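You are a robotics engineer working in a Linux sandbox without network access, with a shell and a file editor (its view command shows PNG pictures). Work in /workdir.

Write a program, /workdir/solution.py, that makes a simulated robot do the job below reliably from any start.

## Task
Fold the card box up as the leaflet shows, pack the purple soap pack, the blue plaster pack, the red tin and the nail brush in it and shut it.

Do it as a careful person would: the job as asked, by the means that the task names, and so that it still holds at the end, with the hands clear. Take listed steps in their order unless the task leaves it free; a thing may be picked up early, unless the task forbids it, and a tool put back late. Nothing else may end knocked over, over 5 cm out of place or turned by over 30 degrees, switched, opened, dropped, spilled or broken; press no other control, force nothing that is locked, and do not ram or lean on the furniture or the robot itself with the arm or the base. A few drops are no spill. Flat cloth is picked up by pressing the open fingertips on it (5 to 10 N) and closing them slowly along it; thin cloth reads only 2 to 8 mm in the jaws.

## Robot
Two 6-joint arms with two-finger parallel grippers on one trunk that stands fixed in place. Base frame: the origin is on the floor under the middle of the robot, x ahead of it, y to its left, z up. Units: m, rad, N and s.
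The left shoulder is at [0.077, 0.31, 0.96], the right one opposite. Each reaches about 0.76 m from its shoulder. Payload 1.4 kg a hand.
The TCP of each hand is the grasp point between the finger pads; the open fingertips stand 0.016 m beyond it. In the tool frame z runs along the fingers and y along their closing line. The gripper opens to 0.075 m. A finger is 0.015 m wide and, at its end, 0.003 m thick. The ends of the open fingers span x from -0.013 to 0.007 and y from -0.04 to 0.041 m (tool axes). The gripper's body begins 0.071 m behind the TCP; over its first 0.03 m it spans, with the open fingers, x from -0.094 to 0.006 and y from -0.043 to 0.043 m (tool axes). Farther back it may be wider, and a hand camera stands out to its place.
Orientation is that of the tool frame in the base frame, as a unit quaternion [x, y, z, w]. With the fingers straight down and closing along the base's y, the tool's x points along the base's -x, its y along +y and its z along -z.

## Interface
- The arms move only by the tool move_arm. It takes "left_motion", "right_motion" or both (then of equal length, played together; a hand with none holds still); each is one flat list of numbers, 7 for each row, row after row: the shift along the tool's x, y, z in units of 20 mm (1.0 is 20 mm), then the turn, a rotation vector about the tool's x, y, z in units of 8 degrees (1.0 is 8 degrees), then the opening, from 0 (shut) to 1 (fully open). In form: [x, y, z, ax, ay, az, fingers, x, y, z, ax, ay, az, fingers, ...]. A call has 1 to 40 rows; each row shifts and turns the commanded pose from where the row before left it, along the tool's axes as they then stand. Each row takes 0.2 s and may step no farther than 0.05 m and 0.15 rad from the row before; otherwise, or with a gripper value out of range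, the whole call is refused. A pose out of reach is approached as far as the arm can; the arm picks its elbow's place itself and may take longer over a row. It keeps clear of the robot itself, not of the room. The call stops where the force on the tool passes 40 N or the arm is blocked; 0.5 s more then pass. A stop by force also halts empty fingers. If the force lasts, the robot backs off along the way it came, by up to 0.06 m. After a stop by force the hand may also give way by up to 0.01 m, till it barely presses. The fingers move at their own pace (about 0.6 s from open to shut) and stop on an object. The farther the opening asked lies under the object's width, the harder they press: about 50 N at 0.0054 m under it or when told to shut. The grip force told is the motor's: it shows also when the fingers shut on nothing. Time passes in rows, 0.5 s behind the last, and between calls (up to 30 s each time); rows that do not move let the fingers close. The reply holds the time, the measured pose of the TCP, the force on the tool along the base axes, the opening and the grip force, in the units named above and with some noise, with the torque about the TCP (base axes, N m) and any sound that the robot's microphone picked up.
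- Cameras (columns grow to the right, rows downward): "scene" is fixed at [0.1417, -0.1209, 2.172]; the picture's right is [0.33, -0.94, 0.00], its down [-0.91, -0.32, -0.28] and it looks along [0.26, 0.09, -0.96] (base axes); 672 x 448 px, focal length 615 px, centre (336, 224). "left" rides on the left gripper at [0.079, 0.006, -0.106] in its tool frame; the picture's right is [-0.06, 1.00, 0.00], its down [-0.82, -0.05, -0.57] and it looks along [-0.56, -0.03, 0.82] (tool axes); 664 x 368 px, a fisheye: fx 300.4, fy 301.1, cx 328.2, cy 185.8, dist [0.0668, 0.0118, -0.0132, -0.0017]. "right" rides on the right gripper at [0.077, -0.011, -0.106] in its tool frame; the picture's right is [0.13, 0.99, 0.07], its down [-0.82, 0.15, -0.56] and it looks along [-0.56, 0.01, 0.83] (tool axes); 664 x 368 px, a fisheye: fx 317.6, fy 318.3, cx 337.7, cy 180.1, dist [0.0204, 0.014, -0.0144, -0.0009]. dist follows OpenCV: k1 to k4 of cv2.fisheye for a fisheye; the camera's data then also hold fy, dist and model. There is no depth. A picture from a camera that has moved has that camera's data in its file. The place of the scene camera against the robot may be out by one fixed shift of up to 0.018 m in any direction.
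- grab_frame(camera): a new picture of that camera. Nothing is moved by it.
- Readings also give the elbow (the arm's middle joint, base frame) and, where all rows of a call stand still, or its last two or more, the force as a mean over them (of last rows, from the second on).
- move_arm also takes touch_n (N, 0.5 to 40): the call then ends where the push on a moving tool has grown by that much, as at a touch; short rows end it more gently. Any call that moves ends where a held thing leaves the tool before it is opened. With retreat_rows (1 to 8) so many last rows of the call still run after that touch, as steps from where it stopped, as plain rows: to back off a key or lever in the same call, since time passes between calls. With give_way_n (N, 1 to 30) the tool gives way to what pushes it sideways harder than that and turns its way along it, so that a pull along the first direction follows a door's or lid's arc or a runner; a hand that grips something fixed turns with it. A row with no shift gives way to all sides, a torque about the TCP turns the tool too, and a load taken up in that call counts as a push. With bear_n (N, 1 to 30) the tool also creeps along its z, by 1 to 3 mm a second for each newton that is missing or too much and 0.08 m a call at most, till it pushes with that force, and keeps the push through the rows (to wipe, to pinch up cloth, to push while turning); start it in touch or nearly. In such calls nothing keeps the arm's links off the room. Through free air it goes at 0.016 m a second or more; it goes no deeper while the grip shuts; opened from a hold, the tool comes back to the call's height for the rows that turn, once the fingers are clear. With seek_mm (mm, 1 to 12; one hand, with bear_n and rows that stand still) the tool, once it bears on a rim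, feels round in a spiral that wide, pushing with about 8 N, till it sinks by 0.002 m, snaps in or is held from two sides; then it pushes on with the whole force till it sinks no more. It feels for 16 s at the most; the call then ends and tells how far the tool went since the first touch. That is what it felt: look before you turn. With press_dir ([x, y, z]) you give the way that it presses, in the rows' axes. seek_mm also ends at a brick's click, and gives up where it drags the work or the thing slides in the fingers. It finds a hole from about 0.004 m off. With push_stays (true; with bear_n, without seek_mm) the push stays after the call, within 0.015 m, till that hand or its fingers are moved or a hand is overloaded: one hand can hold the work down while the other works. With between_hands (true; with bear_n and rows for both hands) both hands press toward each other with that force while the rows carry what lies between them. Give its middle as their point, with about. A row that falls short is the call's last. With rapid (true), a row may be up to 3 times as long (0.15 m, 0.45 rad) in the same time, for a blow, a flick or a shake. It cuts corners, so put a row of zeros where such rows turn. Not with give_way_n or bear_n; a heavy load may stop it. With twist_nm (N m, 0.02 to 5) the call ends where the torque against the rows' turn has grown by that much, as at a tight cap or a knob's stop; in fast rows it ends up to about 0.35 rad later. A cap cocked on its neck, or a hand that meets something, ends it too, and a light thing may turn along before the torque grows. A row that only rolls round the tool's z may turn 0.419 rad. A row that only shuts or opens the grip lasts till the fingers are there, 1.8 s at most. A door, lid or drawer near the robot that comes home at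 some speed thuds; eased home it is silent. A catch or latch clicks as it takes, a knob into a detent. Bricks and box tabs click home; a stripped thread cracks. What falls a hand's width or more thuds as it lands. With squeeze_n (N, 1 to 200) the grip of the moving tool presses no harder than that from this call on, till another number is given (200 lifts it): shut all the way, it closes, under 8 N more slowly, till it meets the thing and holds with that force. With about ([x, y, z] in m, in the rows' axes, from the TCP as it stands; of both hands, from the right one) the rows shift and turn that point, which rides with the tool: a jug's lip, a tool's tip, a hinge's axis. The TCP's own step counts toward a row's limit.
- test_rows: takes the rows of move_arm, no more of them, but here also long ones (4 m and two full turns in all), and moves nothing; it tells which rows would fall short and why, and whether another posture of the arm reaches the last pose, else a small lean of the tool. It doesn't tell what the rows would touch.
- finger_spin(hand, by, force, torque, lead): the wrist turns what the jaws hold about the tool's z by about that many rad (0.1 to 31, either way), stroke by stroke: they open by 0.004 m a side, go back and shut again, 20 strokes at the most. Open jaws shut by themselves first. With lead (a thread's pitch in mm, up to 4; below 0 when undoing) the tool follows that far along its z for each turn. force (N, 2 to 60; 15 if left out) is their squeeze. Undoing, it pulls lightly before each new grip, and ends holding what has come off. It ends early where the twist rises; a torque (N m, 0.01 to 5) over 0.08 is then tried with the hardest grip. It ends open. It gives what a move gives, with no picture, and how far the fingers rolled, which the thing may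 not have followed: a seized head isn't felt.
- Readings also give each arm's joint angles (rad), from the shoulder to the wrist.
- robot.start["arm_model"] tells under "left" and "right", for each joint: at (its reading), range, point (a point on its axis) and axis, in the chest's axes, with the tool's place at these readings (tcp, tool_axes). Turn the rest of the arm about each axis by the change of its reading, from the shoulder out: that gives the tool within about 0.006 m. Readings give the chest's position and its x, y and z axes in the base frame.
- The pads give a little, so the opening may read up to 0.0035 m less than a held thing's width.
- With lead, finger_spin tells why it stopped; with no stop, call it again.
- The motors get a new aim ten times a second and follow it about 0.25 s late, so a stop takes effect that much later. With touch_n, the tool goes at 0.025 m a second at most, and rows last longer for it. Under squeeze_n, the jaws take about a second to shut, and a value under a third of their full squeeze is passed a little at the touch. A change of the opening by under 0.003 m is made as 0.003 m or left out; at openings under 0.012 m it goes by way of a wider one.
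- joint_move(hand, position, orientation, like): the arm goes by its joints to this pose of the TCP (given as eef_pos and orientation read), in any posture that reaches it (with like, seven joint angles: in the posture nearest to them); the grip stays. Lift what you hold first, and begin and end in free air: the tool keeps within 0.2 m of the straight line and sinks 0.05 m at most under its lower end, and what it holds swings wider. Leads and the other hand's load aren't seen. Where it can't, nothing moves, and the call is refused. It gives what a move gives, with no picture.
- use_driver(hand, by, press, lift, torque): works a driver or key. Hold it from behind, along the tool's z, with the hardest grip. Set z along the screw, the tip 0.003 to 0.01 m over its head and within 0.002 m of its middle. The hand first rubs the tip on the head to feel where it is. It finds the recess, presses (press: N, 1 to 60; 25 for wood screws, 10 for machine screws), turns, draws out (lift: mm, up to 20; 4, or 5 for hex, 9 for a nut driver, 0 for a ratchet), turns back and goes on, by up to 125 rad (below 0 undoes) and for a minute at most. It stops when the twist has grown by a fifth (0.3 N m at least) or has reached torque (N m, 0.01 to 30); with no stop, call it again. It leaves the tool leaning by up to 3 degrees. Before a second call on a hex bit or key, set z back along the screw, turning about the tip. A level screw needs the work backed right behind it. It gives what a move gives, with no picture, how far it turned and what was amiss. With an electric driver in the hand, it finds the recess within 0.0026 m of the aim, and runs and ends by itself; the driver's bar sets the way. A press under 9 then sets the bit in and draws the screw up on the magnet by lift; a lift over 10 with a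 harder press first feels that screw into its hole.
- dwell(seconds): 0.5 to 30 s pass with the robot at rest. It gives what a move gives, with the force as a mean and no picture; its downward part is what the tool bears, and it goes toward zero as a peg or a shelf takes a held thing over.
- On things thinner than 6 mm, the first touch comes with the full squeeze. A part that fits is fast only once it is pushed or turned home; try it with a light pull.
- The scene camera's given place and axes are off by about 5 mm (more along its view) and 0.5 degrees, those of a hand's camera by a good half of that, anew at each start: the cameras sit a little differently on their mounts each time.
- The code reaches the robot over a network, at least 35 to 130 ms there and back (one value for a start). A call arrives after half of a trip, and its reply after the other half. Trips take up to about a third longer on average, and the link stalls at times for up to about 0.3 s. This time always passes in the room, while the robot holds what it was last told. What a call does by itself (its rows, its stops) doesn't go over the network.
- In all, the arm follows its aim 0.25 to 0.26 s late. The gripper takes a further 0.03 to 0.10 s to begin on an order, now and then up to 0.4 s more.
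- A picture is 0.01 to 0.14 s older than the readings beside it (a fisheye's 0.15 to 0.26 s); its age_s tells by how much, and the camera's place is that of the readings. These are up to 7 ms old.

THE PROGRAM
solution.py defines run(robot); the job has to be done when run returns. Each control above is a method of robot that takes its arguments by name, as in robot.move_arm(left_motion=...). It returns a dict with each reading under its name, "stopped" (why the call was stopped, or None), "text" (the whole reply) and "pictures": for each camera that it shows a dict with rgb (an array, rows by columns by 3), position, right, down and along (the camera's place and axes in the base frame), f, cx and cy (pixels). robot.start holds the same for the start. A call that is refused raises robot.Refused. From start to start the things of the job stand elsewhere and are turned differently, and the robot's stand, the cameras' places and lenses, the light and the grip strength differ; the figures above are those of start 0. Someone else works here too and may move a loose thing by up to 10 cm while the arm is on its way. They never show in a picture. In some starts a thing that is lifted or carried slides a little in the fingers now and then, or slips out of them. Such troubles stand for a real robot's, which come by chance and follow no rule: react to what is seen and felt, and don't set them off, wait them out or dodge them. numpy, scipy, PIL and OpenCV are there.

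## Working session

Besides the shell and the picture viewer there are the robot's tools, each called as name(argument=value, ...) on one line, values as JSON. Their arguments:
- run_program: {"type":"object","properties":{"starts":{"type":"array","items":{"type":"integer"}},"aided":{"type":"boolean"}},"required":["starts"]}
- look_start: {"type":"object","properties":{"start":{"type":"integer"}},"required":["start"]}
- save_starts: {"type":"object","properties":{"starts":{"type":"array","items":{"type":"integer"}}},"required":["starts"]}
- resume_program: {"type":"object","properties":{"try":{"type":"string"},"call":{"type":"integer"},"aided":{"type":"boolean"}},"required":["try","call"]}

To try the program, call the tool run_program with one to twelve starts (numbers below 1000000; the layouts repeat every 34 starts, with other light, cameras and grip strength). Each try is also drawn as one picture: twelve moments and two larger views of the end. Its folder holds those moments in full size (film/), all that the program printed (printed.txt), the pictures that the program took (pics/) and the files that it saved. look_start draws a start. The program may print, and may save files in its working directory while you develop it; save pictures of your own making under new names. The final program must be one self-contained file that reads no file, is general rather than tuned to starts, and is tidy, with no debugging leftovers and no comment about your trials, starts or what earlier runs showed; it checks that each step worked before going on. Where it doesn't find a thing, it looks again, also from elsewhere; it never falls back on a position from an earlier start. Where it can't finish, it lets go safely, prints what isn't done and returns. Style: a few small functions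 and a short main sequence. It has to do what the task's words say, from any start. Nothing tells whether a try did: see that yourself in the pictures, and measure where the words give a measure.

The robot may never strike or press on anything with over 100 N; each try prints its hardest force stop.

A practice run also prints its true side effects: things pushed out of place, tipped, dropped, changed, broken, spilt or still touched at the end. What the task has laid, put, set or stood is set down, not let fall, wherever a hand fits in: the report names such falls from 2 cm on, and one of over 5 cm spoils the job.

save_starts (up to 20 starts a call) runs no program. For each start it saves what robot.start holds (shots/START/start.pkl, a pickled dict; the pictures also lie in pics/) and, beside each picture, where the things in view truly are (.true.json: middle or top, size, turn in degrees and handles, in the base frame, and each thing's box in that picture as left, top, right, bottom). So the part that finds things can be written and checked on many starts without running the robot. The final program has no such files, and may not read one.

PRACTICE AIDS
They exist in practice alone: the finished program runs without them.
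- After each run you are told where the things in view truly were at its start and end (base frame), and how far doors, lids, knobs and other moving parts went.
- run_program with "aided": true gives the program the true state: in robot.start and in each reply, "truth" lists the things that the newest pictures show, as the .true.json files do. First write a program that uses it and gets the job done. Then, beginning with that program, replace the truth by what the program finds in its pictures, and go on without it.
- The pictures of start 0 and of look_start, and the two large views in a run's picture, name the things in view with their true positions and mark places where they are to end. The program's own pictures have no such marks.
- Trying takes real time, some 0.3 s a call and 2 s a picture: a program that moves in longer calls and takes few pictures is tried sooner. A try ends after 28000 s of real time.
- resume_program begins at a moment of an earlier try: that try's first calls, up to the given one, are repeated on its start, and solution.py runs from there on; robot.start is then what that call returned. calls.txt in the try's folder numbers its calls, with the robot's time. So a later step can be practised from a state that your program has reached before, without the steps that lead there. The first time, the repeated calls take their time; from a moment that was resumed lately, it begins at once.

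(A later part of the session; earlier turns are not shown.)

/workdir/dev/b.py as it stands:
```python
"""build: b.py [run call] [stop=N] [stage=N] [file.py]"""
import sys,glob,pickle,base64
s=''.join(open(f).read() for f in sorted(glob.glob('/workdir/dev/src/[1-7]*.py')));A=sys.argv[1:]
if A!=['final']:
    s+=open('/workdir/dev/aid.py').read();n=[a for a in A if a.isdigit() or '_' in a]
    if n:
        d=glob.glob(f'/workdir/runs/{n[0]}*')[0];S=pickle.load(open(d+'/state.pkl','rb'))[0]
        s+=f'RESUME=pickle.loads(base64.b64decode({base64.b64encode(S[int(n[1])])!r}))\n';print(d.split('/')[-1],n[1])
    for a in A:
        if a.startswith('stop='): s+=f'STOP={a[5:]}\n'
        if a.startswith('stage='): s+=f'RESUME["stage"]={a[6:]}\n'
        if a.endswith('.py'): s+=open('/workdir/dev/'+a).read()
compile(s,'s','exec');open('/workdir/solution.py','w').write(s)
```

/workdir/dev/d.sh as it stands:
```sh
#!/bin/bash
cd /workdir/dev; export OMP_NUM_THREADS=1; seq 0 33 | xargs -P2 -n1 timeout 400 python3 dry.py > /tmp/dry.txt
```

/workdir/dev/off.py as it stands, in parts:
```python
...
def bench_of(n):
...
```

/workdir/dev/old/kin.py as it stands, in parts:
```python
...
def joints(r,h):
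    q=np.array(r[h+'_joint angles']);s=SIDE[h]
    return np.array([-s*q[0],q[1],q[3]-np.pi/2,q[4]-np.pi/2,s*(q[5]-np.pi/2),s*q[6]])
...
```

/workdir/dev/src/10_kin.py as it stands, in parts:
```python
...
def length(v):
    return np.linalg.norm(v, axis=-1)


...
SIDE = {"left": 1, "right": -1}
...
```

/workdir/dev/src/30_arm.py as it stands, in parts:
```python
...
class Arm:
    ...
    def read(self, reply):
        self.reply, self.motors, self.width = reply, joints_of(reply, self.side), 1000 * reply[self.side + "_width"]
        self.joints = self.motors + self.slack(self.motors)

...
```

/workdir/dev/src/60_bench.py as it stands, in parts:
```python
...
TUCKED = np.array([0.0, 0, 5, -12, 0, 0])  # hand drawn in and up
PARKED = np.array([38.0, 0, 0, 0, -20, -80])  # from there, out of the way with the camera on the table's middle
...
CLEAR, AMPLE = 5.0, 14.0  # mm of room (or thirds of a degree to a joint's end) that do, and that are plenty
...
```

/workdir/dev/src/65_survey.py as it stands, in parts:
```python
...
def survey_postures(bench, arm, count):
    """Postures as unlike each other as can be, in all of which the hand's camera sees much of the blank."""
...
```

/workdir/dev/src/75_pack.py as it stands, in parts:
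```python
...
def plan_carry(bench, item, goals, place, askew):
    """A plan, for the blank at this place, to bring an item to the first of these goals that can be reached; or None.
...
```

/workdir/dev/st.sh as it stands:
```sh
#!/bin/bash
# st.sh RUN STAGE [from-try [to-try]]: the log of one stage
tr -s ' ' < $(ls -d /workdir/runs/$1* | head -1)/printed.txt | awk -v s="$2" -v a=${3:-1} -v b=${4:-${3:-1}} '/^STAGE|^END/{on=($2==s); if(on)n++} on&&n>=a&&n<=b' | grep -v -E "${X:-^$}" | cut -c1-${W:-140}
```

```bash
cd /workdir/dev; X='insist' W=150 ./st.sh 098_start123 21 1 3 | cut -c1-120;X='insist' W=150 ./st.sh 098_start123 22 1 3 | cut -c1-120; X='insist' W=120 ./st.sh 098_start153 24 1 2; X='insist' W=150 ./st.sh 098_start127 15 1 2;  X='insist|set_down|grip' W=150 ./st.sh 098_start123 3 1 1 | tail -12
```

```text
STAGE 21 pack soap t1777 #736 box=455,-43/9t28 fr=90 ri=82 in=98 ba=29 fl=59 s+=89 w+=104 e++=88 e+-=90 s-=91 w-=104 e-+
 look #741 moved 5,1/0 z739.2 err 4,-10/-0.1 2s
 press #742 box=456,-53/9 ba=31 |r -4,2,10 e-4,2,-3 F0,-1,0 w2.2
 press #743 |r -3,3,1 e-3,3,0 F0,-1,-4 w2.2
 lift #744 e-+=88 |r -4,4,69 e-2,1,-2 F0,0,1 w2.2
 look #749 moved -6,3/0 z739.6 err -2,3/-0.1 1s
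 SLIDE 436,-55/10 > 420,-60/18
 chose __init__ r s- 0 0 1 sc14 0s
 look #754 moved 5,-3/0 z738.6 err 2,1/0.3 fl=65(59) 1s
 take #755 |r -99,0,26 e-2,0,-1 F0,0,-2 w36.1
 grip #756 box=456,-53/9t1 |r -98,0,25 e-1,0,-1 F0,0,-1 w2.2
 lead #757 box=439,-59/17t1 |r -114,-16,25 e-2,-1,-2 F0,0,-1 w2.2
 release #758 box=439,-59/17 ba=30 li=-1 |r -92,-3,73 e0,0,-2 F0,0,-1 w30.1
 look #763 moved 1,-4/0 z740.3 err 0,0/-0.1 fl=65(59) 2s
 look #768 moved 0,-2/-0 z740.0 err 0,-2/-0.1 fl=65(59) 1s
 set_down #770 |r -68,-440,30 e0,4,-3 F0,0,1 w75.0
 set_down #771 |r -68,-440,4 e0,4,-2 F0,0,1 w75.0
 grip #772 |r -68,-439,1 e-1,5,-4 F0,0,2 w48.0
 set_down #773 soap=401,-97,823/-73t1 |r -47,-19,76 e-3,0,-3 F0,0,1 w48.0
 set_down #774 soap=399,-98,751/-73t1 |r -49,-19,4 e-5,1,-4 F0,0,1 w48.0
 grip #775 soap=399,-98,751/-73 |r -49,-18,4 e-5,1,-5 F0,0,1 w57.0
 set_down #776 |r -44,-18,72 e0,1,-2 F0,0,0 w57.0
STAGE 22 pack plas t1854 #776 box=439,-59/17 fr=90 ri=82 in=98 ba=30 li=-1 fl=59 s+=89 w+=104 e++=88 e+-=90 s-=91 w-=104
 look #782 moved 0,0/0 z740.3 err 0,-1/-0.1 fl=64(59) 2s
pack the plaster pack: no hand can carry the plaster pack
 withdraw #783 |l 66,495,98 e-2,0,-2 F0,0,1 w75.0
 withdraw #784 |l 73,484,179 e-3,1,-5 F1,-1,4 w75.0
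 look #789 moved 0,1/0 z740.4 fr~90 ri~82 in~97 ba~29 fl~65 s+~90 w+~105 e++~85 e+-~90 s-~90 w-~101 e-+~85 e--~90 err 0,
STAGE 22 pack plas t1878 #789 box=439,-59/17 fr=90 ri=82 in=98 ba=30 li=-1 fl=59 s+=89 w+=104 e++=88 e+-=90 s-=91 w-=104
 look #794 moved -1,-3/-0 z740.1 err -1,-3/-0.1 fl=65(59) 2s
pack the plaster pack: no hand can carry the plaster pack
 withdraw #795 |l 78,503,88 e-4,0,-4 F1,0,3 w75.0
 withdraw #796 |l 76,503,85 e-2,0,-3 F1,0,2 w75.0
 look #801 moved 1,3/0 z740.5 fr~90 ri~82 in~97 ba~29 fl~65 s+~90 w+~105 e++~86 e+-~90 s-~90 w-~101 e-+~85 e--~90 err 0,
STAGE 22 pack plas t1900 #801 box=439,-59/17 fr=90 ri=82 in=98 ba=30 li=-1 fl=59 s+=89 w+=104 e++=88 e+-=90 s-=91 w-=104
 SLIDE 422,-64/18 > 420,-60/18
 chose __init__ r s- 0 0 1 sc14 0s
 look #806 moved 3,1/0 z739.0 err 3,0/0.2 fl=65(59) 1s
 take #807 |r -99,2,26 e-2,2,-1 F0,-1,-2 w35.9
 grip #808 box=437,-58/18 s-=90 soap=398,-98,751/-73 |r -99,1,25 e-2,1,-1 F0,-1,-2 w2.2
 lead #809 box=438,-58/17 soap=399,-98,751/-73 |r -99,3,25 e-2,-2,-1 F0,0,0 w2.2
 release #810 |r -94,0,72 e0,0,-2 F0,0,0 w29.7
 look #815 moved 0,-2/0 z740.3 err 0,0/0.1 fl=65(59) 2s
 look #820 moved -1,-3/0 z739.8 err 0,-2/0.2 fl=66(59) 1s
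 set_down #822 |l 57,512,30 e-3,-1,-4 F0,0,0 w75.0
 set_down #823 |l 57,514,4 e-3,1,-2 F1,0,2 w75.0
 grip #824 plas=344,445,747/-1 |l 57,514,3 e-3,1,-3 F1,-1,2 w46.2
 set_down #825 box=432,-66/22 ba=34 e-+=87 soap=395,-106,751/-68 plas=474,-74,818/-162 |l 33,-22,73 e-1,5,-6 F-1,0,2 w46
 set_down #826 li=0 plas=473,-74,750/-163 |l 32,-23,5 e-3,4,-4 F0,0,0 w46.2
 grip #827 |l 31,-23,5 e-3,4,-4 F0,0,0 w55.0
 set_down #828 |l 32,-24,68 e-2,3,-6 F-1,1,2 w55.2
STAGE 24 pack nail t1724 #755 box=424,-50/11 fr=90 ri=81 in=98 ba=33 li=-1 fl=58 s+=92 w+=104 e++=88 e+-=90 s-=91 w-=97 
 look #761 moved -5,7/1 z748.2 err -1,1/0.1 2s
pack the nail brush: no hand can carry the nail brush
 withdraw #762 |r -42,-478,79 e0,0,4 F1,-1,-1 w74.5
 withdraw #763 |r -22,-433,139 e-2,0,3 F1,-1,-1 w74.5
 look #769 moved 0,-1/0 z747.8 fr~90 ri~82 in~97 ba~33 fl~58 s+~90 w+~116 e++~90 e+-~90 s-~90 w-~97 e-+~92 e--~90 BAD er
STAGE 24 pack nail t1757 #769 box=424,-50/11 fr=90 ri=81 in=98 ba=33 li=-1 fl=58 s+=92 w+=104 e++=88 e+-=90 s-=91 w-=97 
 ASIDE nail 440,-612/66
 look #774 moved -1,1/-0 z748.2 BAD err -2,1/0.2 w+=116(104) 2s
 set_down #776 |r -76,-543,43 e-2,0,4 F0,0,-1 w69.7
 set_down #777 |r -77,-542,13 e-2,1,2 F1,-1,0 w69.7
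 grip #778 nail=454,-595,747/-113t5 |r -75,-542,15 e0,0,3 F0,-1,-1 w26.7
 >> #779 stopped in row 4 (right hand): the held thing left the tool; the commanded pose is now the measured one
 set_down #780 nail=446,-578,751/-119t1 |r -79,-524,28 e-2,1,-2 F0,0,0 w21.6
 set_down #780 |r -79,-524,28 e-2,1,-2 F0,0,0 w21.6
 set_down #781 nail=447,-579,746/-119t1 |r -78,-526,22 e0,-1,10 F0,-1,-3 w21.6
 grip #782 nail=448,-579,745/-119 |r -78,-527,24 e-1,-3,12 F0,-1,-3 w30.5
 set_down #783 nail=447,-579,745/-119 |r -79,-523,73 e-2,2,-4 F0,-1,-1 w30.5
 look #791 moved 1,-1/-0 z748.2 BAD err -1,1/0.0 w+=116(104) 2s
 set_down #793 |r -80,-528,39 e1,1,0 F0,0,0 w66.7
 set_down #794 |r -80,-527,12 e1,1,-1 F0,0,0 w66.7
 grip #795 nail=446,-579,747/-121t7 |r -81,-527,10 e0,1,-2 F0,0,1 w30.2
 set_down #796 nail=380,-8,865/10t7 |r -31,48,128 e-2,-2,-5 F-1,0,1 w30.2
 set_down #797 nail=378,-10,750/10t6 |r -33,47,13 e-4,-2,-2 F2,1,-3 w30.2
 grip #798 box=424,-48/11 e-+=87 soap=379,-76,747/100 plas=459,-64,746/-170 tin=462,1,746/-153 nail=377,-7,748/10 |r -32
 set_down #799 |r -29,50,78 e0,0,-1 F0,0,-1 w39.2
STAGE 15 tip_over ba t1367 #604 box=417,-56/-4 fr=90 ri=80 in=99 s+=89 e++=91 e+-=90 s-=89 w-=46 e-+=95 e--=90
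 SLIDE 401,-53/-4 > 440,-60/26
 chose __init__ r s- 0 0 1 sc14 0s
 look #609 moved 0,1/-0 z735.8 err -1,1/-0.1 1s
 take #610 |r -98,-1,26 e-1,-1,-1 F0,0,0 w36.0
 grip #611 s-=90 |r -96,-1,25 e0,-1,-1 F0,0,0 w2.1
 lead #612 box=456,-63/25 |r -45,-51,25 e0,1,-1 F0,0,-2 w1.9
 release #613 |r -97,-1,73 e-1,-1,-2 F0,0,0 w30.1
 look #618 moved 0,0/-1 z735.2 err 0,0/0.3 1s
 chose __init__ r s- -20 -50 1 sc8 22s
 look #623 moved 0,2/-0 z736.1 err 0,2/0.2 1s
 take #624 |r -99,18,17 e-3,-2,0 F0,1,-1 w36.2
 grip #625 box=454,-64/25 |r -99,18,17 e-2,-2,0 F0,1,-1 w2.1
 lead #626 box=427,-14/27t49 ba=49 e++=90 s-=92 e-+=94 |r -101,90,74 e-4,3,11 F1,-1,-4 w2.1
 lead #628 box=438,-44/25t18 ba=21 |r -102,51,56 e-5,-2,-1 F0,0,-2 w1.9
 lead #629 box=445,-57/23 ba=19 li=-1 |r -101,27,36 e-5,7,20 F2,0,-6 w2.2
 release #630 |r -102,29,38 e-5,9,21 F2,0,-6 w3.0
 release #631 box=445,-56/23 |r -97,-24,53 e-1,1,-1 F0,0,0 w29.8
 look #636 moved -7,8/-2 z735.5 ba~19 s+~90 s-~90 err 0,-2/0.4 3s
STAGE 15 tip_over ba t1444 #636 box=445,-56/23 fr=90 ri=80 in=99 ba=19 li=-1 s+=89 e++=90 e+-=90 s-=92 w-=46 e-+=94 e--=90
 SLIDE 430,-55/23 > 440,-60/26
 chose __init__ r s- 0 0 1 sc14 0s
 look #641 moved 2,1/0 z735.0 err 2,0/-0.0 1s
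 take #642 |r -98,0,25 e-2,0,-1 F0,0,0 w35.8
 grip #643 box=445,-56/24t1 s-=91 |r -97,1,25 e-1,1,-1 F0,0,0 w2.1
 lead #644 box=453,-62/26 |r -92,-11,25 e-3,2,-2 F0,-1,-2 w1.9
 release #645 box=454,-63/26 |r -96,1,72 e-2,0,-3 F0,0,-1 w29.8
 look #650 moved -2,0/0 z735.6 err -1,-1/0.0 1s
 chose __init__ r s- -20 -50 1 sc10 19s
 look #655 moved 1,2/0 z735.9 err 0,1/0.1 1s
 take #656 |r -98,19,17 e-2,-1,0 F0,1,0 w35.8
 grip #657 box=453,-63/26t1 |r -97,19,17 e-1,-1,0 F0,0,0 w1.9
 lead #658 box=420,3/28t80 ba=80 li=0 s-=92 |r -98,89,66 e-2,2,3 F0,-1,-3 w2.1
 lead #660 box=437,-43/27t49 ba=49 |r -102,50,58 e-5,-3,1 F0,0,-5 w2.1
 lead #661 box=452,-67/25 ba=34 |r -100,18,17 e-4,-2,0 F0,1,-2 w1.9
 release #662 box=451,-67/25 li=-1 |r -101,19,16 e-4,-1,0 F0,1,-2 w2.9
 release #663 |r -98,-23,52 e-1,2,-3 F0,-1,1 w29.7
 look #668 moved -5,-7/-1 z735.7 ba~33 s+~90 s-~90 err 0,-3/0.2 3s
 look #261 moved 5,-8/-0 z738.4 BAD err -7,-2/-0.2 s+=99(112) 1s
 press #262 |r -114,-56,13 e1,-1,0 F0,0,0 w2.2
 press #263 box=430,-149/17 |r -111,-57,6 e3,-2,4 F3,2,-17 w2.0
 lead #265 box=349,-167/15t73 fr=1 ba=3 s+=70 e++=1 s-=68 e--=4 |l -68,52,208 e24,7,5 F-6,2,-3 w2.2
 lead #267 box=395,-151/19t42 fr=2 ri=1 ba=-1 s+=89 e+-=-2 s-=34 e--=7 |l 26,57,160 e11,12,-3 F-2,-1,-1 w2.2
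 lift #268 box=387,-159/17t40 in=1 s+=90 e+-=-1 s-=35 e--=4 |r -111,-53,80 e1,-1,1 F0,0,-1 w2.2
 travel #269 li=-1 |r -204,-262,269 e0,0,-2 F0,0,1 w2.2
 lead #270 box=432,-170/20t5 ri=2 ba=-2 s+=113 e+-=-2 |l 91,34,27 e1,-11,12 F0,1,-1 w2.2
 release #271 box=431,-168/18 fr=1 ri=1 ba=0 li=0 s+=111 e+-=-1 |l 90,37,20 e0,-8,5 F0,2,0 w3.3
 release #272 box=418,-168/20 fr=0 s+=83 |l 74,79,57 e0,-4,0 F0,0,0 w30.4
 travel #273 e--=1 |l 62,634,272 e-4,0,1 F0,0,-2 w30.4
 look #277 moved -10,-7/3 z739.4 s-~32 s+~84 err 0,4/0.1 1s
```

```bash
cd /workdir/dev; cat > /tmp/ed.py <<'E'
import sys,re,glob
sys.path.insert(0,'/workdir/dev'); from rep import rep
rep('75','def plan_carry(bench, item, goals, place, askew):','def plan_carry(bench, item, goals, place, askew, room=3):',
'''that can be reached; or None.''','''that can be reached with this room; or None.''',
'score.flat[order] > 2]','score.flat[order] > room]','place) > CLEAR][:8]','place) > 2 * room][:8]','place)[0] > 2:','place)[0] > room:','.max(0) + 18)','.max(0) + 26)',
'''    for looked in (False, True):
        plan = plan_carry(bench, item, goals, bench.place, askew)
''','''    for looked in (False, True):
        plan = plan_carry(bench, item, goals, bench.place, askew) or plan_carry(bench, item, goals, bench.place, askew, 0)
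''')
rep('60','''SPAN = 620''','''TRUNK = (-30, 0, 0)
SPAN = 620''','''[..., :2]) - 130]''','''[..., :2]) - 130, length((balls - TRUNK)[..., :2]) - 80]''')
rep('65','joints = joints[margin > 6]','joints = joints[(margin > 6) & (joints[:, 0] * SIDE[arm.side] > -66)]')
E
./py /tmp/ed.py; cat > /tmp/sp.py <<'E'
exec(open('/workdir/dev/off.py').read())
for n in map(int,sys.argv[1:]):
    b=bench_of(n);o=f'{n}:'
    for a in b.arms: a.joints=a.goal=TUCKED+PARKED*SIDE[a.side]
    for a in b.arms:
        r=np.array(survey_postures(b,a,12));o+=f" {len(np.unique(r.round(),axis=0))} {np.ptp(r,axis=0).round().astype(int)}"
    print(o)
E
./py /tmp/sp.py $(seq 0 2 33) > /tmp/o1 & ./py /tmp/sp.py $(seq 1 2 33) > /tmp/o2; wait; sort -n /tmp/o1 /tmp/o2 | tr -s ' ' | paste - -
```

```text
0: 13 [102 61 85 94 109 167] 13 [100 79 114 93 113 193]	1: 13 [ 95 77 112 85 81 198] 13 [102 64 102 97 112 208]
2: 13 [104 100 109 100 84 209] 13 [ 94 91 104 100 80 207]	3: 13 [100 80 108 110 105 196] 13 [102 78 100 93 106 208]
4: 13 [101 93 104 79 84 208] 13 [ 98 78 104 100 81 209]	5: 13 [ 97 85 110 95 111 195] 13 [ 97 93 115 107 83 207]
6: 13 [102 60 106 106 86 205] 13 [104 75 108 101 112 199]	7: 13 [ 96 81 111 84 85 206] 13 [ 99 86 115 93 108 210]
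8: 13 [104 61 101 101 110 176] 13 [102 79 106 104 112 181]	9: 13 [ 96 66 88 99 109 206] 13 [ 98 88 118 110 107 187]
10: 13 [101 70 109 100 108 179] 13 [101 86 108 100 107 200]	11: 13 [100 81 82 79 100 214] 13 [100 92 111 85 80 166]
12: 13 [ 98 57 85 96 106 207] 13 [102 86 102 103 120 184]	13: 13 [104 80 103 113 83 208] 13 [101 77 99 101 80 199]
14: 13 [ 98 82 102 102 80 213] 13 [101 89 101 103 79 193]	15: 13 [103 90 116 103 107 207] 13 [ 98 70 111 105 109 207]
16: 13 [103 73 96 109 97 207] 13 [103 75 94 97 107 185]	17: 13 [ 98 89 109 113 88 199] 13 [ 96 87 107 101 112 193]
18: 13 [100 78 110 110 89 206] 13 [104 93 116 107 112 197]	19: 13 [100 91 86 78 77 206] 13 [100 74 107 99 80 192]
20: 13 [103 77 101 101 92 216] 13 [104 90 99 83 105 196]	21: 13 [102 85 109 105 81 189] 13 [ 93 76 97 80 97 205]
22: 13 [104 72 107 104 111 207] 13 [102 88 112 111 111 177]	23: 13 [103 86 111 100 78 209] 13 [101 88 91 105 93 211]
24: 13 [100 62 93 109 111 207] 13 [103 72 105 99 112 190]	25: 13 [103 81 95 106 89 198] 13 [ 98 73 94 82 104 207]
26: 13 [103 63 102 100 84 167] 13 [104 90 103 98 105 196]	27: 13 [ 95 79 99 98 81 211] 13 [103 86 98 105 94 197]
28: 13 [ 95 80 108 98 84 212] 13 [104 78 120 108 102 208]	29: 13 [ 98 72 81 87 108 175] 13 [ 95 92 109 110 113 188]
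30: 13 [ 99 66 97 109 111 176] 13 [102 86 117 108 118 173]	31: 13 [103 99 99 91 109 185] 13 [ 97 79 106 105 105 206]
32: 13 [102 92 108 105 105 198] 13 [102 61 97 97 109 208]	33: 13 [103 74 103 105 110 179] 13 [102 62 115 107 80 206]
```

```bash
cd /workdir/dev; ./py b.py; (./d.sh > /dev/null 2>&1 &)
```

```text
(no output)
```

run_program(starts=[129,130,132,133,134,135], aided=true)

```text
start 129: the program ran to its end; ended at 294 s after 150 calls; force stops 0; side effects: none; picture: runs/099_start129/film.png
truly, at the start (base frame, m): card box middle [0.389, 0.079, 0.736], turned 159.0 degrees; purple soap pack middle [0.46, 0.356, 0.745], turned 124.0 degrees; card box inside top [0.389, 0.077, 0.737], turned 159.0 degrees; blue plaster pack middle [0.342, -0.326, 0.744], turned -70.0 degrees; red tin middle [0.376, 0.419, 0.744], turned -141.0 degrees; nail brush middle [0.581, -0.341, 0.746], turned -64.0 degrees; card box lid middle [0.315, -0.117, 0.736], turned to -0.0 degrees (shut 90.0, open 0.0); card box back wall middle [0.351, -0.022, 0.736], turned to -0.0 degrees (shut 90.0, open 0.0); card box right lid wing middle [0.209, -0.08, 0.736], turned to 0.0 degrees (shut 90.0, open 0.0); card box left lid wing middle [0.418, -0.16, 0.736], turned to 0.0 degrees (shut 90.0, open 0.0); card box lid flap middle [0.28, -0.208, 0.736], turned to 0.0 degrees (shut 90.0, open 0.0); card box right back ear middle [0.237, 0.022, 0.736], turned to 0.0 degrees (shut 90.0, open 0.0); card box left back ear middle [0.465, -0.065, 0.736], turned to 0.0 degrees (shut 90.0, open 0.0); card box right side middle [0.275, 0.122, 0.736], turned to -0.0 degrees (shut 90.0, open 0.0); card box right front ear middle [0.314, 0.222, 0.736], turned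 to -0.0 degrees (shut 90.0, open 0.0); card box front wall middle [0.428, 0.179, 0.736], turned to -0.0 degrees (shut 90.0, open 0.0)
truly, at the end (base frame, m): card box middle [0.389, 0.079, 0.736], turned 159.0 degrees; purple soap pack middle [0.46, 0.356, 0.745], turned 124.0 degrees; card box inside top [0.389, 0.077, 0.737], turned 159.0 degrees; blue plaster pack middle [0.342, -0.326, 0.744], turned -70.0 degrees; red tin middle [0.376, 0.419, 0.744], turned -141.0 degrees; nail brush middle [0.581, -0.341, 0.746], turned -64.0 degrees; card box right front ear middle [0.314, 0.222, 0.736], turned to -0.0 degrees (shut 90.0, open 0.0); card box lid flap middle [0.28, -0.208, 0.736], turned to 0.0 degrees (shut 90.0, open 0.0); card box inner wall middle [0.448, 0.232, 0.736], turned to -0.0 degrees (shut 90.0, open 0.0); card box wall top middle [0.438, 0.206, 0.736], turned to -0.0 degrees (shut 90.0, open 0.0); card box front wall middle [0.428, 0.179, 0.736], turned to -0.0 degrees (shut 90.0, open 0.0); card box left lid wing middle [0.418, -0.16, 0.736], turned to 0.0 degrees (shut 90.0, open 0.0); card box right side middle [0.275, 0.122, 0.736], turned to -0.0 degrees (shut 90.0, open 0.0)
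truly, parts that move: card box lid turns from 90 (shut) to 0 (open) degrees: -0 at the start, -0 to -0 on the way, -0 at the end; card box back wall turns from 90 (shut) to 0 (open) degrees: -0 at the start, -0 to -0 on the way, -0 at the end; card box right lid wing turns from 90 (shut) to 0 (open) degrees: 0 at the start, 0 to 0 on the way, 0 at the end; card box left lid wing turns from 90 (shut) to 0 (open) degrees: 0 at the start, 0 to 0 on the way, 0 at the end; card box lid flap turns from 90 (shut) to 0 (open) degrees: 0 at the start, 0 to 0 on the way, 0 at the end; card box right back ear turns from 90 (shut) to 0 (open) degrees: 0 at the start, 0 to 0 on the way, 0 at the end; card box left back ear turns from 90 (shut) to 0 (open) degrees: 0 at the start, 0 to 0 on the way, 0 at the end; card box right side turns from 90 (shut) to 0 (open) degrees: -0 at the start, -0 to -0 on the way, -0 at the end

start 130: the program ran to its end; ended at 776 s after 423 calls; force stops 0; side effects: none; picture: runs/099_start130/film.png
truly, at the start (base frame, m): card box middle [0.412, -0.09, 0.742], turned -4.0 degrees; purple soap pack middle [0.359, 0.285, 0.751], turned -89.0 degrees; card box inside top [0.412, -0.088, 0.743], turned -4.0 degrees; blue plaster pack middle [0.523, 0.372, 0.751], turned 98.0 degrees; red tin middle [0.59, -0.441, 0.751], turned 118.0 degrees; nail brush middle [0.236, -0.354, 0.752], turned -95.0 degrees; card box left lid wing middle [0.317, 0.131, 0.742], turned to 0.0 degrees (shut 90.0, open 0.0); card box left front ear middle [0.282, -0.187, 0.742], turned to -0.0 degrees (shut 90.0, open 0.0); card box left back ear middle [0.299, 0.026, 0.742], turned to 0.0 degrees (shut 90.0, open 0.0); card box wall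 top middle [0.402, -0.225, 0.742], turned to -0.0 degrees (shut 90.0, open 0.0); card box inner wall middle [0.4, -0.254, 0.742], turned to -0.0 degrees (shut 90.0, open 0.0); card box front wall middle [0.404, -0.197, 0.742], turned to -0.0 degrees (shut 90.0, open 0.0); card box lid middle [0.428, 0.119, 0.742], turned to 0.0 degrees (shut 90.0, open 0.0); card box back wall middle [0.42, 0.017, 0.742], turned to -0.0 degrees (shut 90.0, open 0.0); card box left side middle [0.29, -0.08, 0.742], turned to 0.0 degrees (shut 90.0, open 0.0); card box lid flap middle [0.436, 0.216, 0.742], turned to 0.0 degrees (shut 90.0, open 0.0)
truly, at the end (base frame, m): card box middle [0.412, -0.09, 0.742], turned -4.0 degrees; purple soap pack middle [0.359, 0.285, 0.751], turned -89.0 degrees; card box inside top [0.412, -0.088, 0.743], turned -4.0 degrees; blue plaster pack middle [0.523, 0.372, 0.751], turned 98.0 degrees; red tin middle [0.59, -0.441, 0.751], turned 118.0 degrees; nail brush middle [0.236, -0.354, 0.752], turned -95.0 degrees; card box inner wall middle [0.4, -0.254, 0.742], turned to -0.0 degrees (shut 90.0, open 0.0); card box wall top middle [0.402, -0.225, 0.742], turned to -0.0 degrees (shut 90.0, open 0.0); card box left front ear middle [0.282, -0.187, 0.742], turned to -0.0 degrees (shut 90.0, open 0.0); card box lid flap middle [0.436, 0.216, 0.742], turned to 0.0 degrees (shut 90.0, open 0.0); card box front wall middle [0.404, -0.197, 0.742], turned to -0.0 degrees (shut 90.0, open 0.0); card box left lid wing middle [0.317, 0.131, 0.742], turned to 0.0 degrees (shut 90.0, open 0.0); card box right front ear middle [0.526, -0.206, 0.742], turned to -0.0 degrees (shut 90.0, open 0.0)
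truly, parts that move: card box left lid wing turns from 90 (shut) to 0 (open) degrees: 0 at the start, 0 to 0 on the way, 0 at the end; card box left front ear turns from 90 (shut) to 0 (open) degrees: -0 at the start, -0 to -0 on the way, -0 at the end; card box left back ear turns from 90 (shut) to 0 (open) degrees: 0 at the start, 0 to 0 on the way, 0 at the end; card box wall top turns from 90 (shut) to 0 (open) degrees: -0 at the start, -0 to -0 on the way, -0 at the end; card box inner wall turns from 90 (shut) to 0 (open) degrees: -0 at the start, -0 to -0 on the way, -0 at the end; card box front wall turns from 90 (shut) to 0 (open) degrees: -0 at the start, -0 to -0 on the way, -0 at the end; card box lid turns from 90 (shut) to 0 (open) degrees: 0 at the start, 0 to 0 on the way, 0 at the end; card box back wall turns from 90 (shut) to 0 (open) degrees: -0 at the start, -0 to -0 on the way, -0 at the end

start 132: the program ran to its end; ended at 2069 s after 892 calls; force stops 0; side effects: none; picture: runs/099_start132/film.png
truly, at the start (base frame, m): card box middle [0.498, -0.066, 0.734], turned -12.0 degrees; purple soap pack middle [0.51, -0.455, 0.743], turned -125.0 degrees; card box inside top [0.499, -0.064, 0.735], turned -12.0 degrees; blue plaster pack middle [0.334, -0.402, 0.743], turned -22.0 degrees; red tin middle [0.526, 0.38, 0.743], turned 178.0 degrees; nail brush middle [0.357, 0.222, 0.743], turned 68.0 degrees; card box left front ear middle [0.357, -0.147, 0.734], turned to -0.0 degrees (shut 90.0, open 0.0); card box inner wall middle [0.466, -0.227, 0.734], turned to -0.0 degrees (shut 90.0, open 0.0); card box wall top middle [0.471, -0.199, 0.734], turned to -0.0 degrees (shut 90.0, open 0.0); card box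 front wall middle [0.477, -0.171, 0.734], turned to -0.0 degrees (shut 90.0, open 0.0); card box left side middle [0.379, -0.041, 0.734], turned to 0.0 degrees (shut 90.0, open 0.0); card box left back ear middle [0.4, 0.063, 0.734], turned to 0.0 degrees (shut 90.0, open 0.0); card box left lid wing middle [0.432, 0.165, 0.734], turned to 0.0 degrees (shut 90.0, open 0.0); card box back wall middle [0.52, 0.039, 0.734], turned to -0.0 degrees (shut 90.0, open 0.0); card box right front ear middle [0.597, -0.195, 0.734], turned to -0.0 degrees (shut 90.0, open 0.0); card box lid middle [0.54, 0.139, 0.734], turned to 0.0 degrees (shut 90.0, open 0.0)
truly, at the end (base frame, m): 
truly, parts that move: card box left front ear turns from 90 (shut) to 0 (open) degrees: -0 at the start, -22.7 to 147.1 on the way, 89.6 at the end; card box inner wall turns from 90 (shut) to 0 (open) degrees: -0 at the start, -0 to 108.7 on the way, 98.7 at the end; card box wall top turns from 90 (shut) to 0 (open) degrees: -0 at the start, -0 to 97.2 on the way, 80.4 at the end; card box front wall turns from 90 (shut) to 0 (open) degrees: -0 at the start, -0 to 89.9 on the way, 89.5 at the end; card box left side turns from 90 (shut) to 0 (open) degrees: 0 at the start, 0 to 144.3 on the way, 91 at the end; card box left back ear turns from 90 (shut) to 0 (open) degrees: 0 at the start, -22.7 to 152.7 on the way, 89.5 at the end; card box left lid wing turns from 90 (shut) to 0 (open) degrees: 0 at the start, 0 to 161 on the way, 96.6 at the end; card box back wall turns from 90 (shut) to 0 (open) degrees: -0 at the start, -1.7 to 90.5 on the way, 87.8 at the end

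start 133: the program ran to its end; ended at 1830 s after 772 calls; force stops 0; side effects: none; picture: runs/099_start133/film.png
truly, at the start (base frame, m): card box middle [0.499, -0.073, 0.734], turned 27.0 degrees; purple soap pack middle [0.622, -0.423, 0.744], turned -62.0 degrees; card box inside top [0.498, -0.072, 0.736], turned 27.0 degrees; blue plaster pack middle [0.689, 0.4, 0.743], turned 154.0 degrees; red tin middle [0.416, -0.416, 0.743], turned -54.0 degrees; nail brush middle [0.446, 0.364, 0.744], turned -78.0 degrees; card box lid flap middle [0.357, 0.199, 0.734], turned to 0.0 degrees (shut 90.0, open 0.0); card box lid middle [0.402, 0.112, 0.734], turned to -0.0 degrees (shut 90.0, open 0.0); card box left lid wing middle [0.302, 0.064, 0.734], turned to 0.0 degrees (shut 90.0, open 0.0); card box right lid wing middle [0.5, 0.167, 0.734], turned to 0.0 degrees (shut 90.0, open 0.0); card box back wall middle [0.449, 0.022, 0.734], turned to -0.0 degrees (shut 90.0, open 0.0); card box left back ear middle [0.341, -0.035, 0.734], turned to 0.0 degrees (shut 90.0, open 0.0); card box right back ear middle [0.558, 0.078, 0.734], turned to 0.0 degrees (shut 90.0, open 0.0); card box left side middle [0.39, -0.13, 0.734], turned to 0.0 degrees (shut 90.0, open 0.0); card box right side middle [0.607, -0.017, 0.734], turned to 0.0 degrees (shut 90.0, open 0.0); card box left front ear middle [0.44, -0.225, 0.734], turned to -0.0 degrees (shut 90.0, open 0.0)
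truly, at the end (base frame, m): card box inside top [0.45, -0.045, 0.736], turned -6.0 degrees; card box wall top middle [0.442, -0.125, 0.786], turned to 81.7 degrees (shut 90.0, open 0.0); card box front wall middle [0.442, -0.129, 0.76], turned to 89.5 degrees (shut 90.0, open 0.0); card box inner wall middle [0.443, -0.121, 0.761], turned to 97.4 degrees (shut 90.0, open 0.0)
truly, parts that move: card box lid flap turns from 90 (shut) to 0 (open) degrees: 0 at the start, 0 to 109.7 on the way, 85.1 at the end; card box lid turns from 90 (shut) to 0 (open) degrees: -0 at the start, -2.8 to 94.7 on the way, 94.7 at the end; card box left lid wing turns from 90 (shut) to 0 (open) degrees: 0 at the start, 0 to 158.6 on the way, 95.1 at the end; card box right lid wing turns from 90 (shut) to 0 (open) degrees: 0 at the start, 0 to 172 on the way, 103.4 at the end; card box back wall turns from 90 (shut) to 0 (open) degrees: -0 at the start, -1.7 to 90.5 on the way, 87.8 at the end; card box left back ear turns from 90 (shut) to 0 (open) degrees: 0 at the start, -27.9 to 148.9 on the way, 89.5 at the end; card box right back ear turns from 90 (shut) to 0 (open) degrees: 0 at the start, -5.6 to 151.6 on the way, 90.1 at the end; card box left side turns from 90 (shut) to 0 (open) degrees: 0 at the start, -0.1 to 146.8 on the way, 90.9 at the end

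start 134: the program ran to its end; ended at 2075 s after 890 calls; force stops 0; side effects: none; picture: runs/099_start134/film.png
truly, at the start (base frame, m): card box middle [0.508, -0.152, 0.741], turned 15.0 degrees; purple soap pack middle [0.424, 0.215, 0.75], turned -29.0 degrees; card box inside top [0.507, -0.151, 0.743], turned 15.0 degrees; blue plaster pack middle [0.439, -0.42, 0.749], turned -70.0 degrees; red tin middle [0.657, 0.275, 0.749], turned -130.0 degrees; nail brush middle [0.316, -0.46, 0.752], turned -139.0 degrees; card box left side middle [0.389, -0.183, 0.741], turned to 0.0 degrees (shut 90.0, open 0.0); card box left lid wing middle [0.346, 0.025, 0.741], turned to 0.0 degrees (shut 90.0, open 0.0); card box left front ear middle [0.417, -0.287, 0.741], turned to -0.0 degrees (shut 90.0, open 0.0); card box left back ear middle [0.363, -0.08, 0.741], turned to 0.0 degrees (shut 90.0, open 0.0); card box lid middle [0.455, 0.05, 0.741], turned to 0.0 degrees (shut 90.0, open 0.0); card box front wall middle [0.535, -0.256, 0.741], turned to -0.0 degrees (shut 90.0, open 0.0); card box lid flap middle [0.43, 0.145, 0.741], turned to 0.0 degrees (shut 90.0, open 0.0); card box back wall middle [0.481, -0.048, 0.741], turned to -0.0 degrees (shut 90.0, open 0.0); card box wall top middle [0.542, -0.284, 0.741], turned to -0.0 degrees (shut 90.0, open 0.0); card box inner wall middle [0.549, -0.312, 0.741], turned to -0.0 degrees (shut 90.0, open 0.0)
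truly, at the end (base frame, m): card box middle [0.409, -0.082, 0.741], turned -5.0 degrees; card box inside top [0.409, -0.081, 0.743], turned -5.0 degrees; card box wall top middle [0.402, -0.161, 0.793], turned to 80.1 degrees (shut 90.0, open 0.0); card box front wall middle [0.401, -0.164, 0.767], turned to 89.5 degrees (shut 90.0, open 0.0); card box inner wall middle [0.402, -0.157, 0.769], turned to 99.0 degrees (shut 90.0, open 0.0); card box lid flap middle [0.402, -0.152, 0.765], turned to 85.1 degrees (shut 90.0, open 0.0)
truly, parts that move: card box left side turns from 90 (shut) to 0 (open) degrees: 0 at the start, 0 to 145.9 on the way, 91 at the end; card box left lid wing turns from 90 (shut) to 0 (open) degrees: 0 at the start, 0 to 169.7 on the way, 100.3 at the end; card box left front ear turns from 90 (shut) to 0 (open) degrees: -0 at the start, -27.3 to 144.6 on the way, 89.6 at the end; card box left back ear turns from 90 (shut) to 0 (open) degrees: 0 at the start, -27.3 to 158 on the way, 89.6 at the end; card box lid turns from 90 (shut) to 0 (open) degrees: 0 at the start, -1.7 to 94.7 on the way, 94.7 at the end; card box front wall turns from 90 (shut) to 0 (open) degrees: -0 at the start, -0 to 89.9 on the way, 89.5 at the end; card box lid flap turns from 90 (shut) to 0 (open) degrees: 0 at the start, 0 to 109.8 on the way, 85.1 at the end; card box back wall turns from 90 (shut) to 0 (open) degrees: -0 at the start, -1.7 to 90.5 on the way, 87.7 at the end

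start 135: the program ran to its end; ended at 1925 s after 845 calls; force stops 0; side effects: none; picture: runs/099_start135/film.png
truly, at the start (base frame, m): card box middle [0.468, 0.006, 0.75], turned 26.0 degrees; purple soap pack middle [0.697, -0.201, 0.761], turned 135.0 degrees; card box inside top [0.467, 0.007, 0.752], turned 26.0 degrees; blue plaster pack middle [0.568, 0.433, 0.759], turned -9.0 degrees; red tin middle [0.418, -0.249, 0.758], turned -165.0 degrees; nail brush middle [0.302, 0.358, 0.761], turned -132.0 degrees; card box left side middle [0.358, -0.048, 0.75], turned to 0.0 degrees (shut 90.0, open 0.0); card box left lid wing middle [0.274, 0.148, 0.75], turned to 0.0 degrees (shut 90.0, open 0.0); card box left back ear middle [0.311, 0.048, 0.75], turned to 0.0 degrees (shut 90.0, open 0.0); card box lid middle [0.376, 0.194, 0.75], turned to 0.0 degrees (shut 90.0, open 0.0); card box left front ear middle [0.405, -0.144, 0.75], turned to -0.0 degrees (shut 90.0, open 0.0); card box back wall middle [0.421, 0.102, 0.75], turned to -0.0 degrees (shut 90.0, open 0.0); card box lid flap middle [0.334, 0.282, 0.75], turned to 0.0 degrees (shut 90.0, open 0.0); card box right lid wing middle [0.475, 0.246, 0.75], turned to 0.0 degrees (shut 90.0, open 0.0); card box front wall middle [0.515, -0.091, 0.75], turned to -0.0 degrees (shut 90.0, open 0.0); card box right back ear middle [0.531, 0.155, 0.75], turned to 0.0 degrees (shut 90.0, open 0.0)
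truly, at the end (base frame, m): card box inside top [0.424, -0.052, 0.752], turned 7.0 degrees; card box wall top middle [0.434, -0.132, 0.802], turned to 83.4 degrees (shut 90.0, open 0.0); card box front wall middle [0.435, -0.135, 0.776], turned to 89.5 degrees (shut 90.0, open 0.0); card box inner wall middle [0.434, -0.128, 0.777], turned to 95.8 degrees (shut 90.0, open 0.0); card box lid flap middle [0.433, -0.123, 0.774], turned to 85.0 degrees (shut 90.0, open 0.0)
truly, parts that move: card box left side turns from 90 (shut) to 0 (open) degrees: 0 at the start, 0 to 146.8 on the way, 91.2 at the end; card box left lid wing turns from 90 (shut) to 0 (open) degrees: 0 at the start, 0 to 155.7 on the way, 93.3 at the end; card box left back ear turns from 90 (shut) to 0 (open) degrees: 0 at the start, -28 to 148.7 on the way, 90.1 at the end; card box lid turns from 90 (shut) to 0 (open) degrees: 0 at the start, -1.4 to 94.7 on the way, 94.7 at the end; card box left front ear turns from 90 (shut) to 0 (open) degrees: -0 at the start, -28.1 to 147.4 on the way, 89.6 at the end; card box back wall turns from 90 (shut) to 0 (open) degrees: -0 at the start, -1.7 to 90.5 on the way, 87.7 at the end; card box lid flap turns from 90 (shut) to 0 (open) degrees: 0 at the start, 0 to 107.2 on the way, 85 at the end; card box right lid wing turns from 90 (shut) to 0 (open) degrees: 0 at the start, 0 to 172 on the way, 103.4 at the end
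```

```bash
cd /workdir; grep -E "FAIL|CRASH" /tmp/dry.txt; wc -l /tmp/dry.txt; cd dev; ./py sum.py 099 | cut -c1-220 | head -80
```

```text
34 /tmp/dry.txt
== 099_start133
 2#93a !the plaster pack is not in the hand! AGAIN(raise_side )#129sa 3#235s [#261 -1,2/-0.6 s+=82(112) 1s] 4#277 6#308s 7#345 8#368 9#391s 12#428 13#446 14#462 15#513 16#531 18#554 19#577 20#607s 21#663 22#689 23#704 24
END t1830 #772 box=450,-47/-6 fr=90 ri=82 in=97 ba=88 li=95 fl=85 s+=89 w+=103 e++=90 e+-=90 s-=91 w-=95 e-+=90 e--=90
== 099_start129
 !the hands' cameras don't agree on the blank!
END t294 #150 box=389,79/159
== 099_start134
 2#94aas !the fingers lost the card's edge! AGAIN(raise_side )#191 AGAIN(raise_side s+=24)#223 3#269ssa [#324 -1,0/0.2 s+=83(111) 0s] 4#340 6#371 7#394 8#417s 9#454s 12#491 13#509 14#525 15#587s 16#621s 18#658sT(0,1,3) 1
END t2075 #890 box=409,-82/-5 fr=90 ri=80 in=99 ba=88 li=95 fl=85 s+=89 w+=103 e++=91 e+-=90 s-=91 w-=100 e-+=90 e--=90
== 099_start130
 2#94 !the nail brush isn't in sight! AGAIN(raise_side )#141 AGAIN(raise_side )#188 AGAIN(raise_side )#235 AGAIN(raise_side )#282 AGAIN(raise_side )#329 AGAIN(raise_side )#376 AGAIN(raise_side )#423 !could not fold ('sid
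END t776 #423 box=412,-90/-4
== 099_start135
 2#94 !the nail brush isn't in sight! AGAIN(raise_side )#141aaas 3#303s [#329 -1,-3/0.1 s+=82(112) 1s] 4#345 6#376s 7#413 8#437 9#460s 12#497s 13#531 14#547 15#597s 16#629 18#652sT(0,1,3) 19#689 20#720 21#749 22#762 23#7
END t1925 #845 box=424,-54/7 fr=90 ri=83 in=96 ba=88 li=95 fl=85 s+=89 w+=103 e++=90 e+-=90 s-=91 w-=93 e-+=90 e--=90
== 099_start132
 2#95ass !the fingers lost the card's edge! AGAIN(raise_side )#208s 3#287ssa [#342 0,-1/-0.2 s+=84(112) 0s] 4#359 6#390s 7#427 8#450 9#473s 12#511 13#529 14#545 15#608s 16#640 18#663s 19#700 20#730s 21#785 22#811 23#824 
END t2069 #892 box=471,-50/2 fr=90 ri=80 in=99 ba=88 li=95 fl=85 s+=89 w+=103 e++=90 e+-=90 s-=91 w-=97 e-+=90 e--=90
```

```bash
cd /workdir; ls runs | tail; tail -40 runs/099_start129/printed.txt | cut -c1-220
```

```text
098_start123
098_start125
098_start127
098_start153
099_start129
099_start130
099_start132
099_start133
099_start134
099_start135
  find_flat #1 box=389,79/159 soap=460,356,745/124 plas=342,-326,744/-70 tin=376,419,744/-141 nail=581,-341,746/-64 |l -102,359,262 e1,-1,0 F0,0,0 w75.0
The box is not folded, packed or shut: the hands' cameras don't agree on the blank
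END t294 #150 box=389,79/159
                                                                                                                                                                                                                            
```

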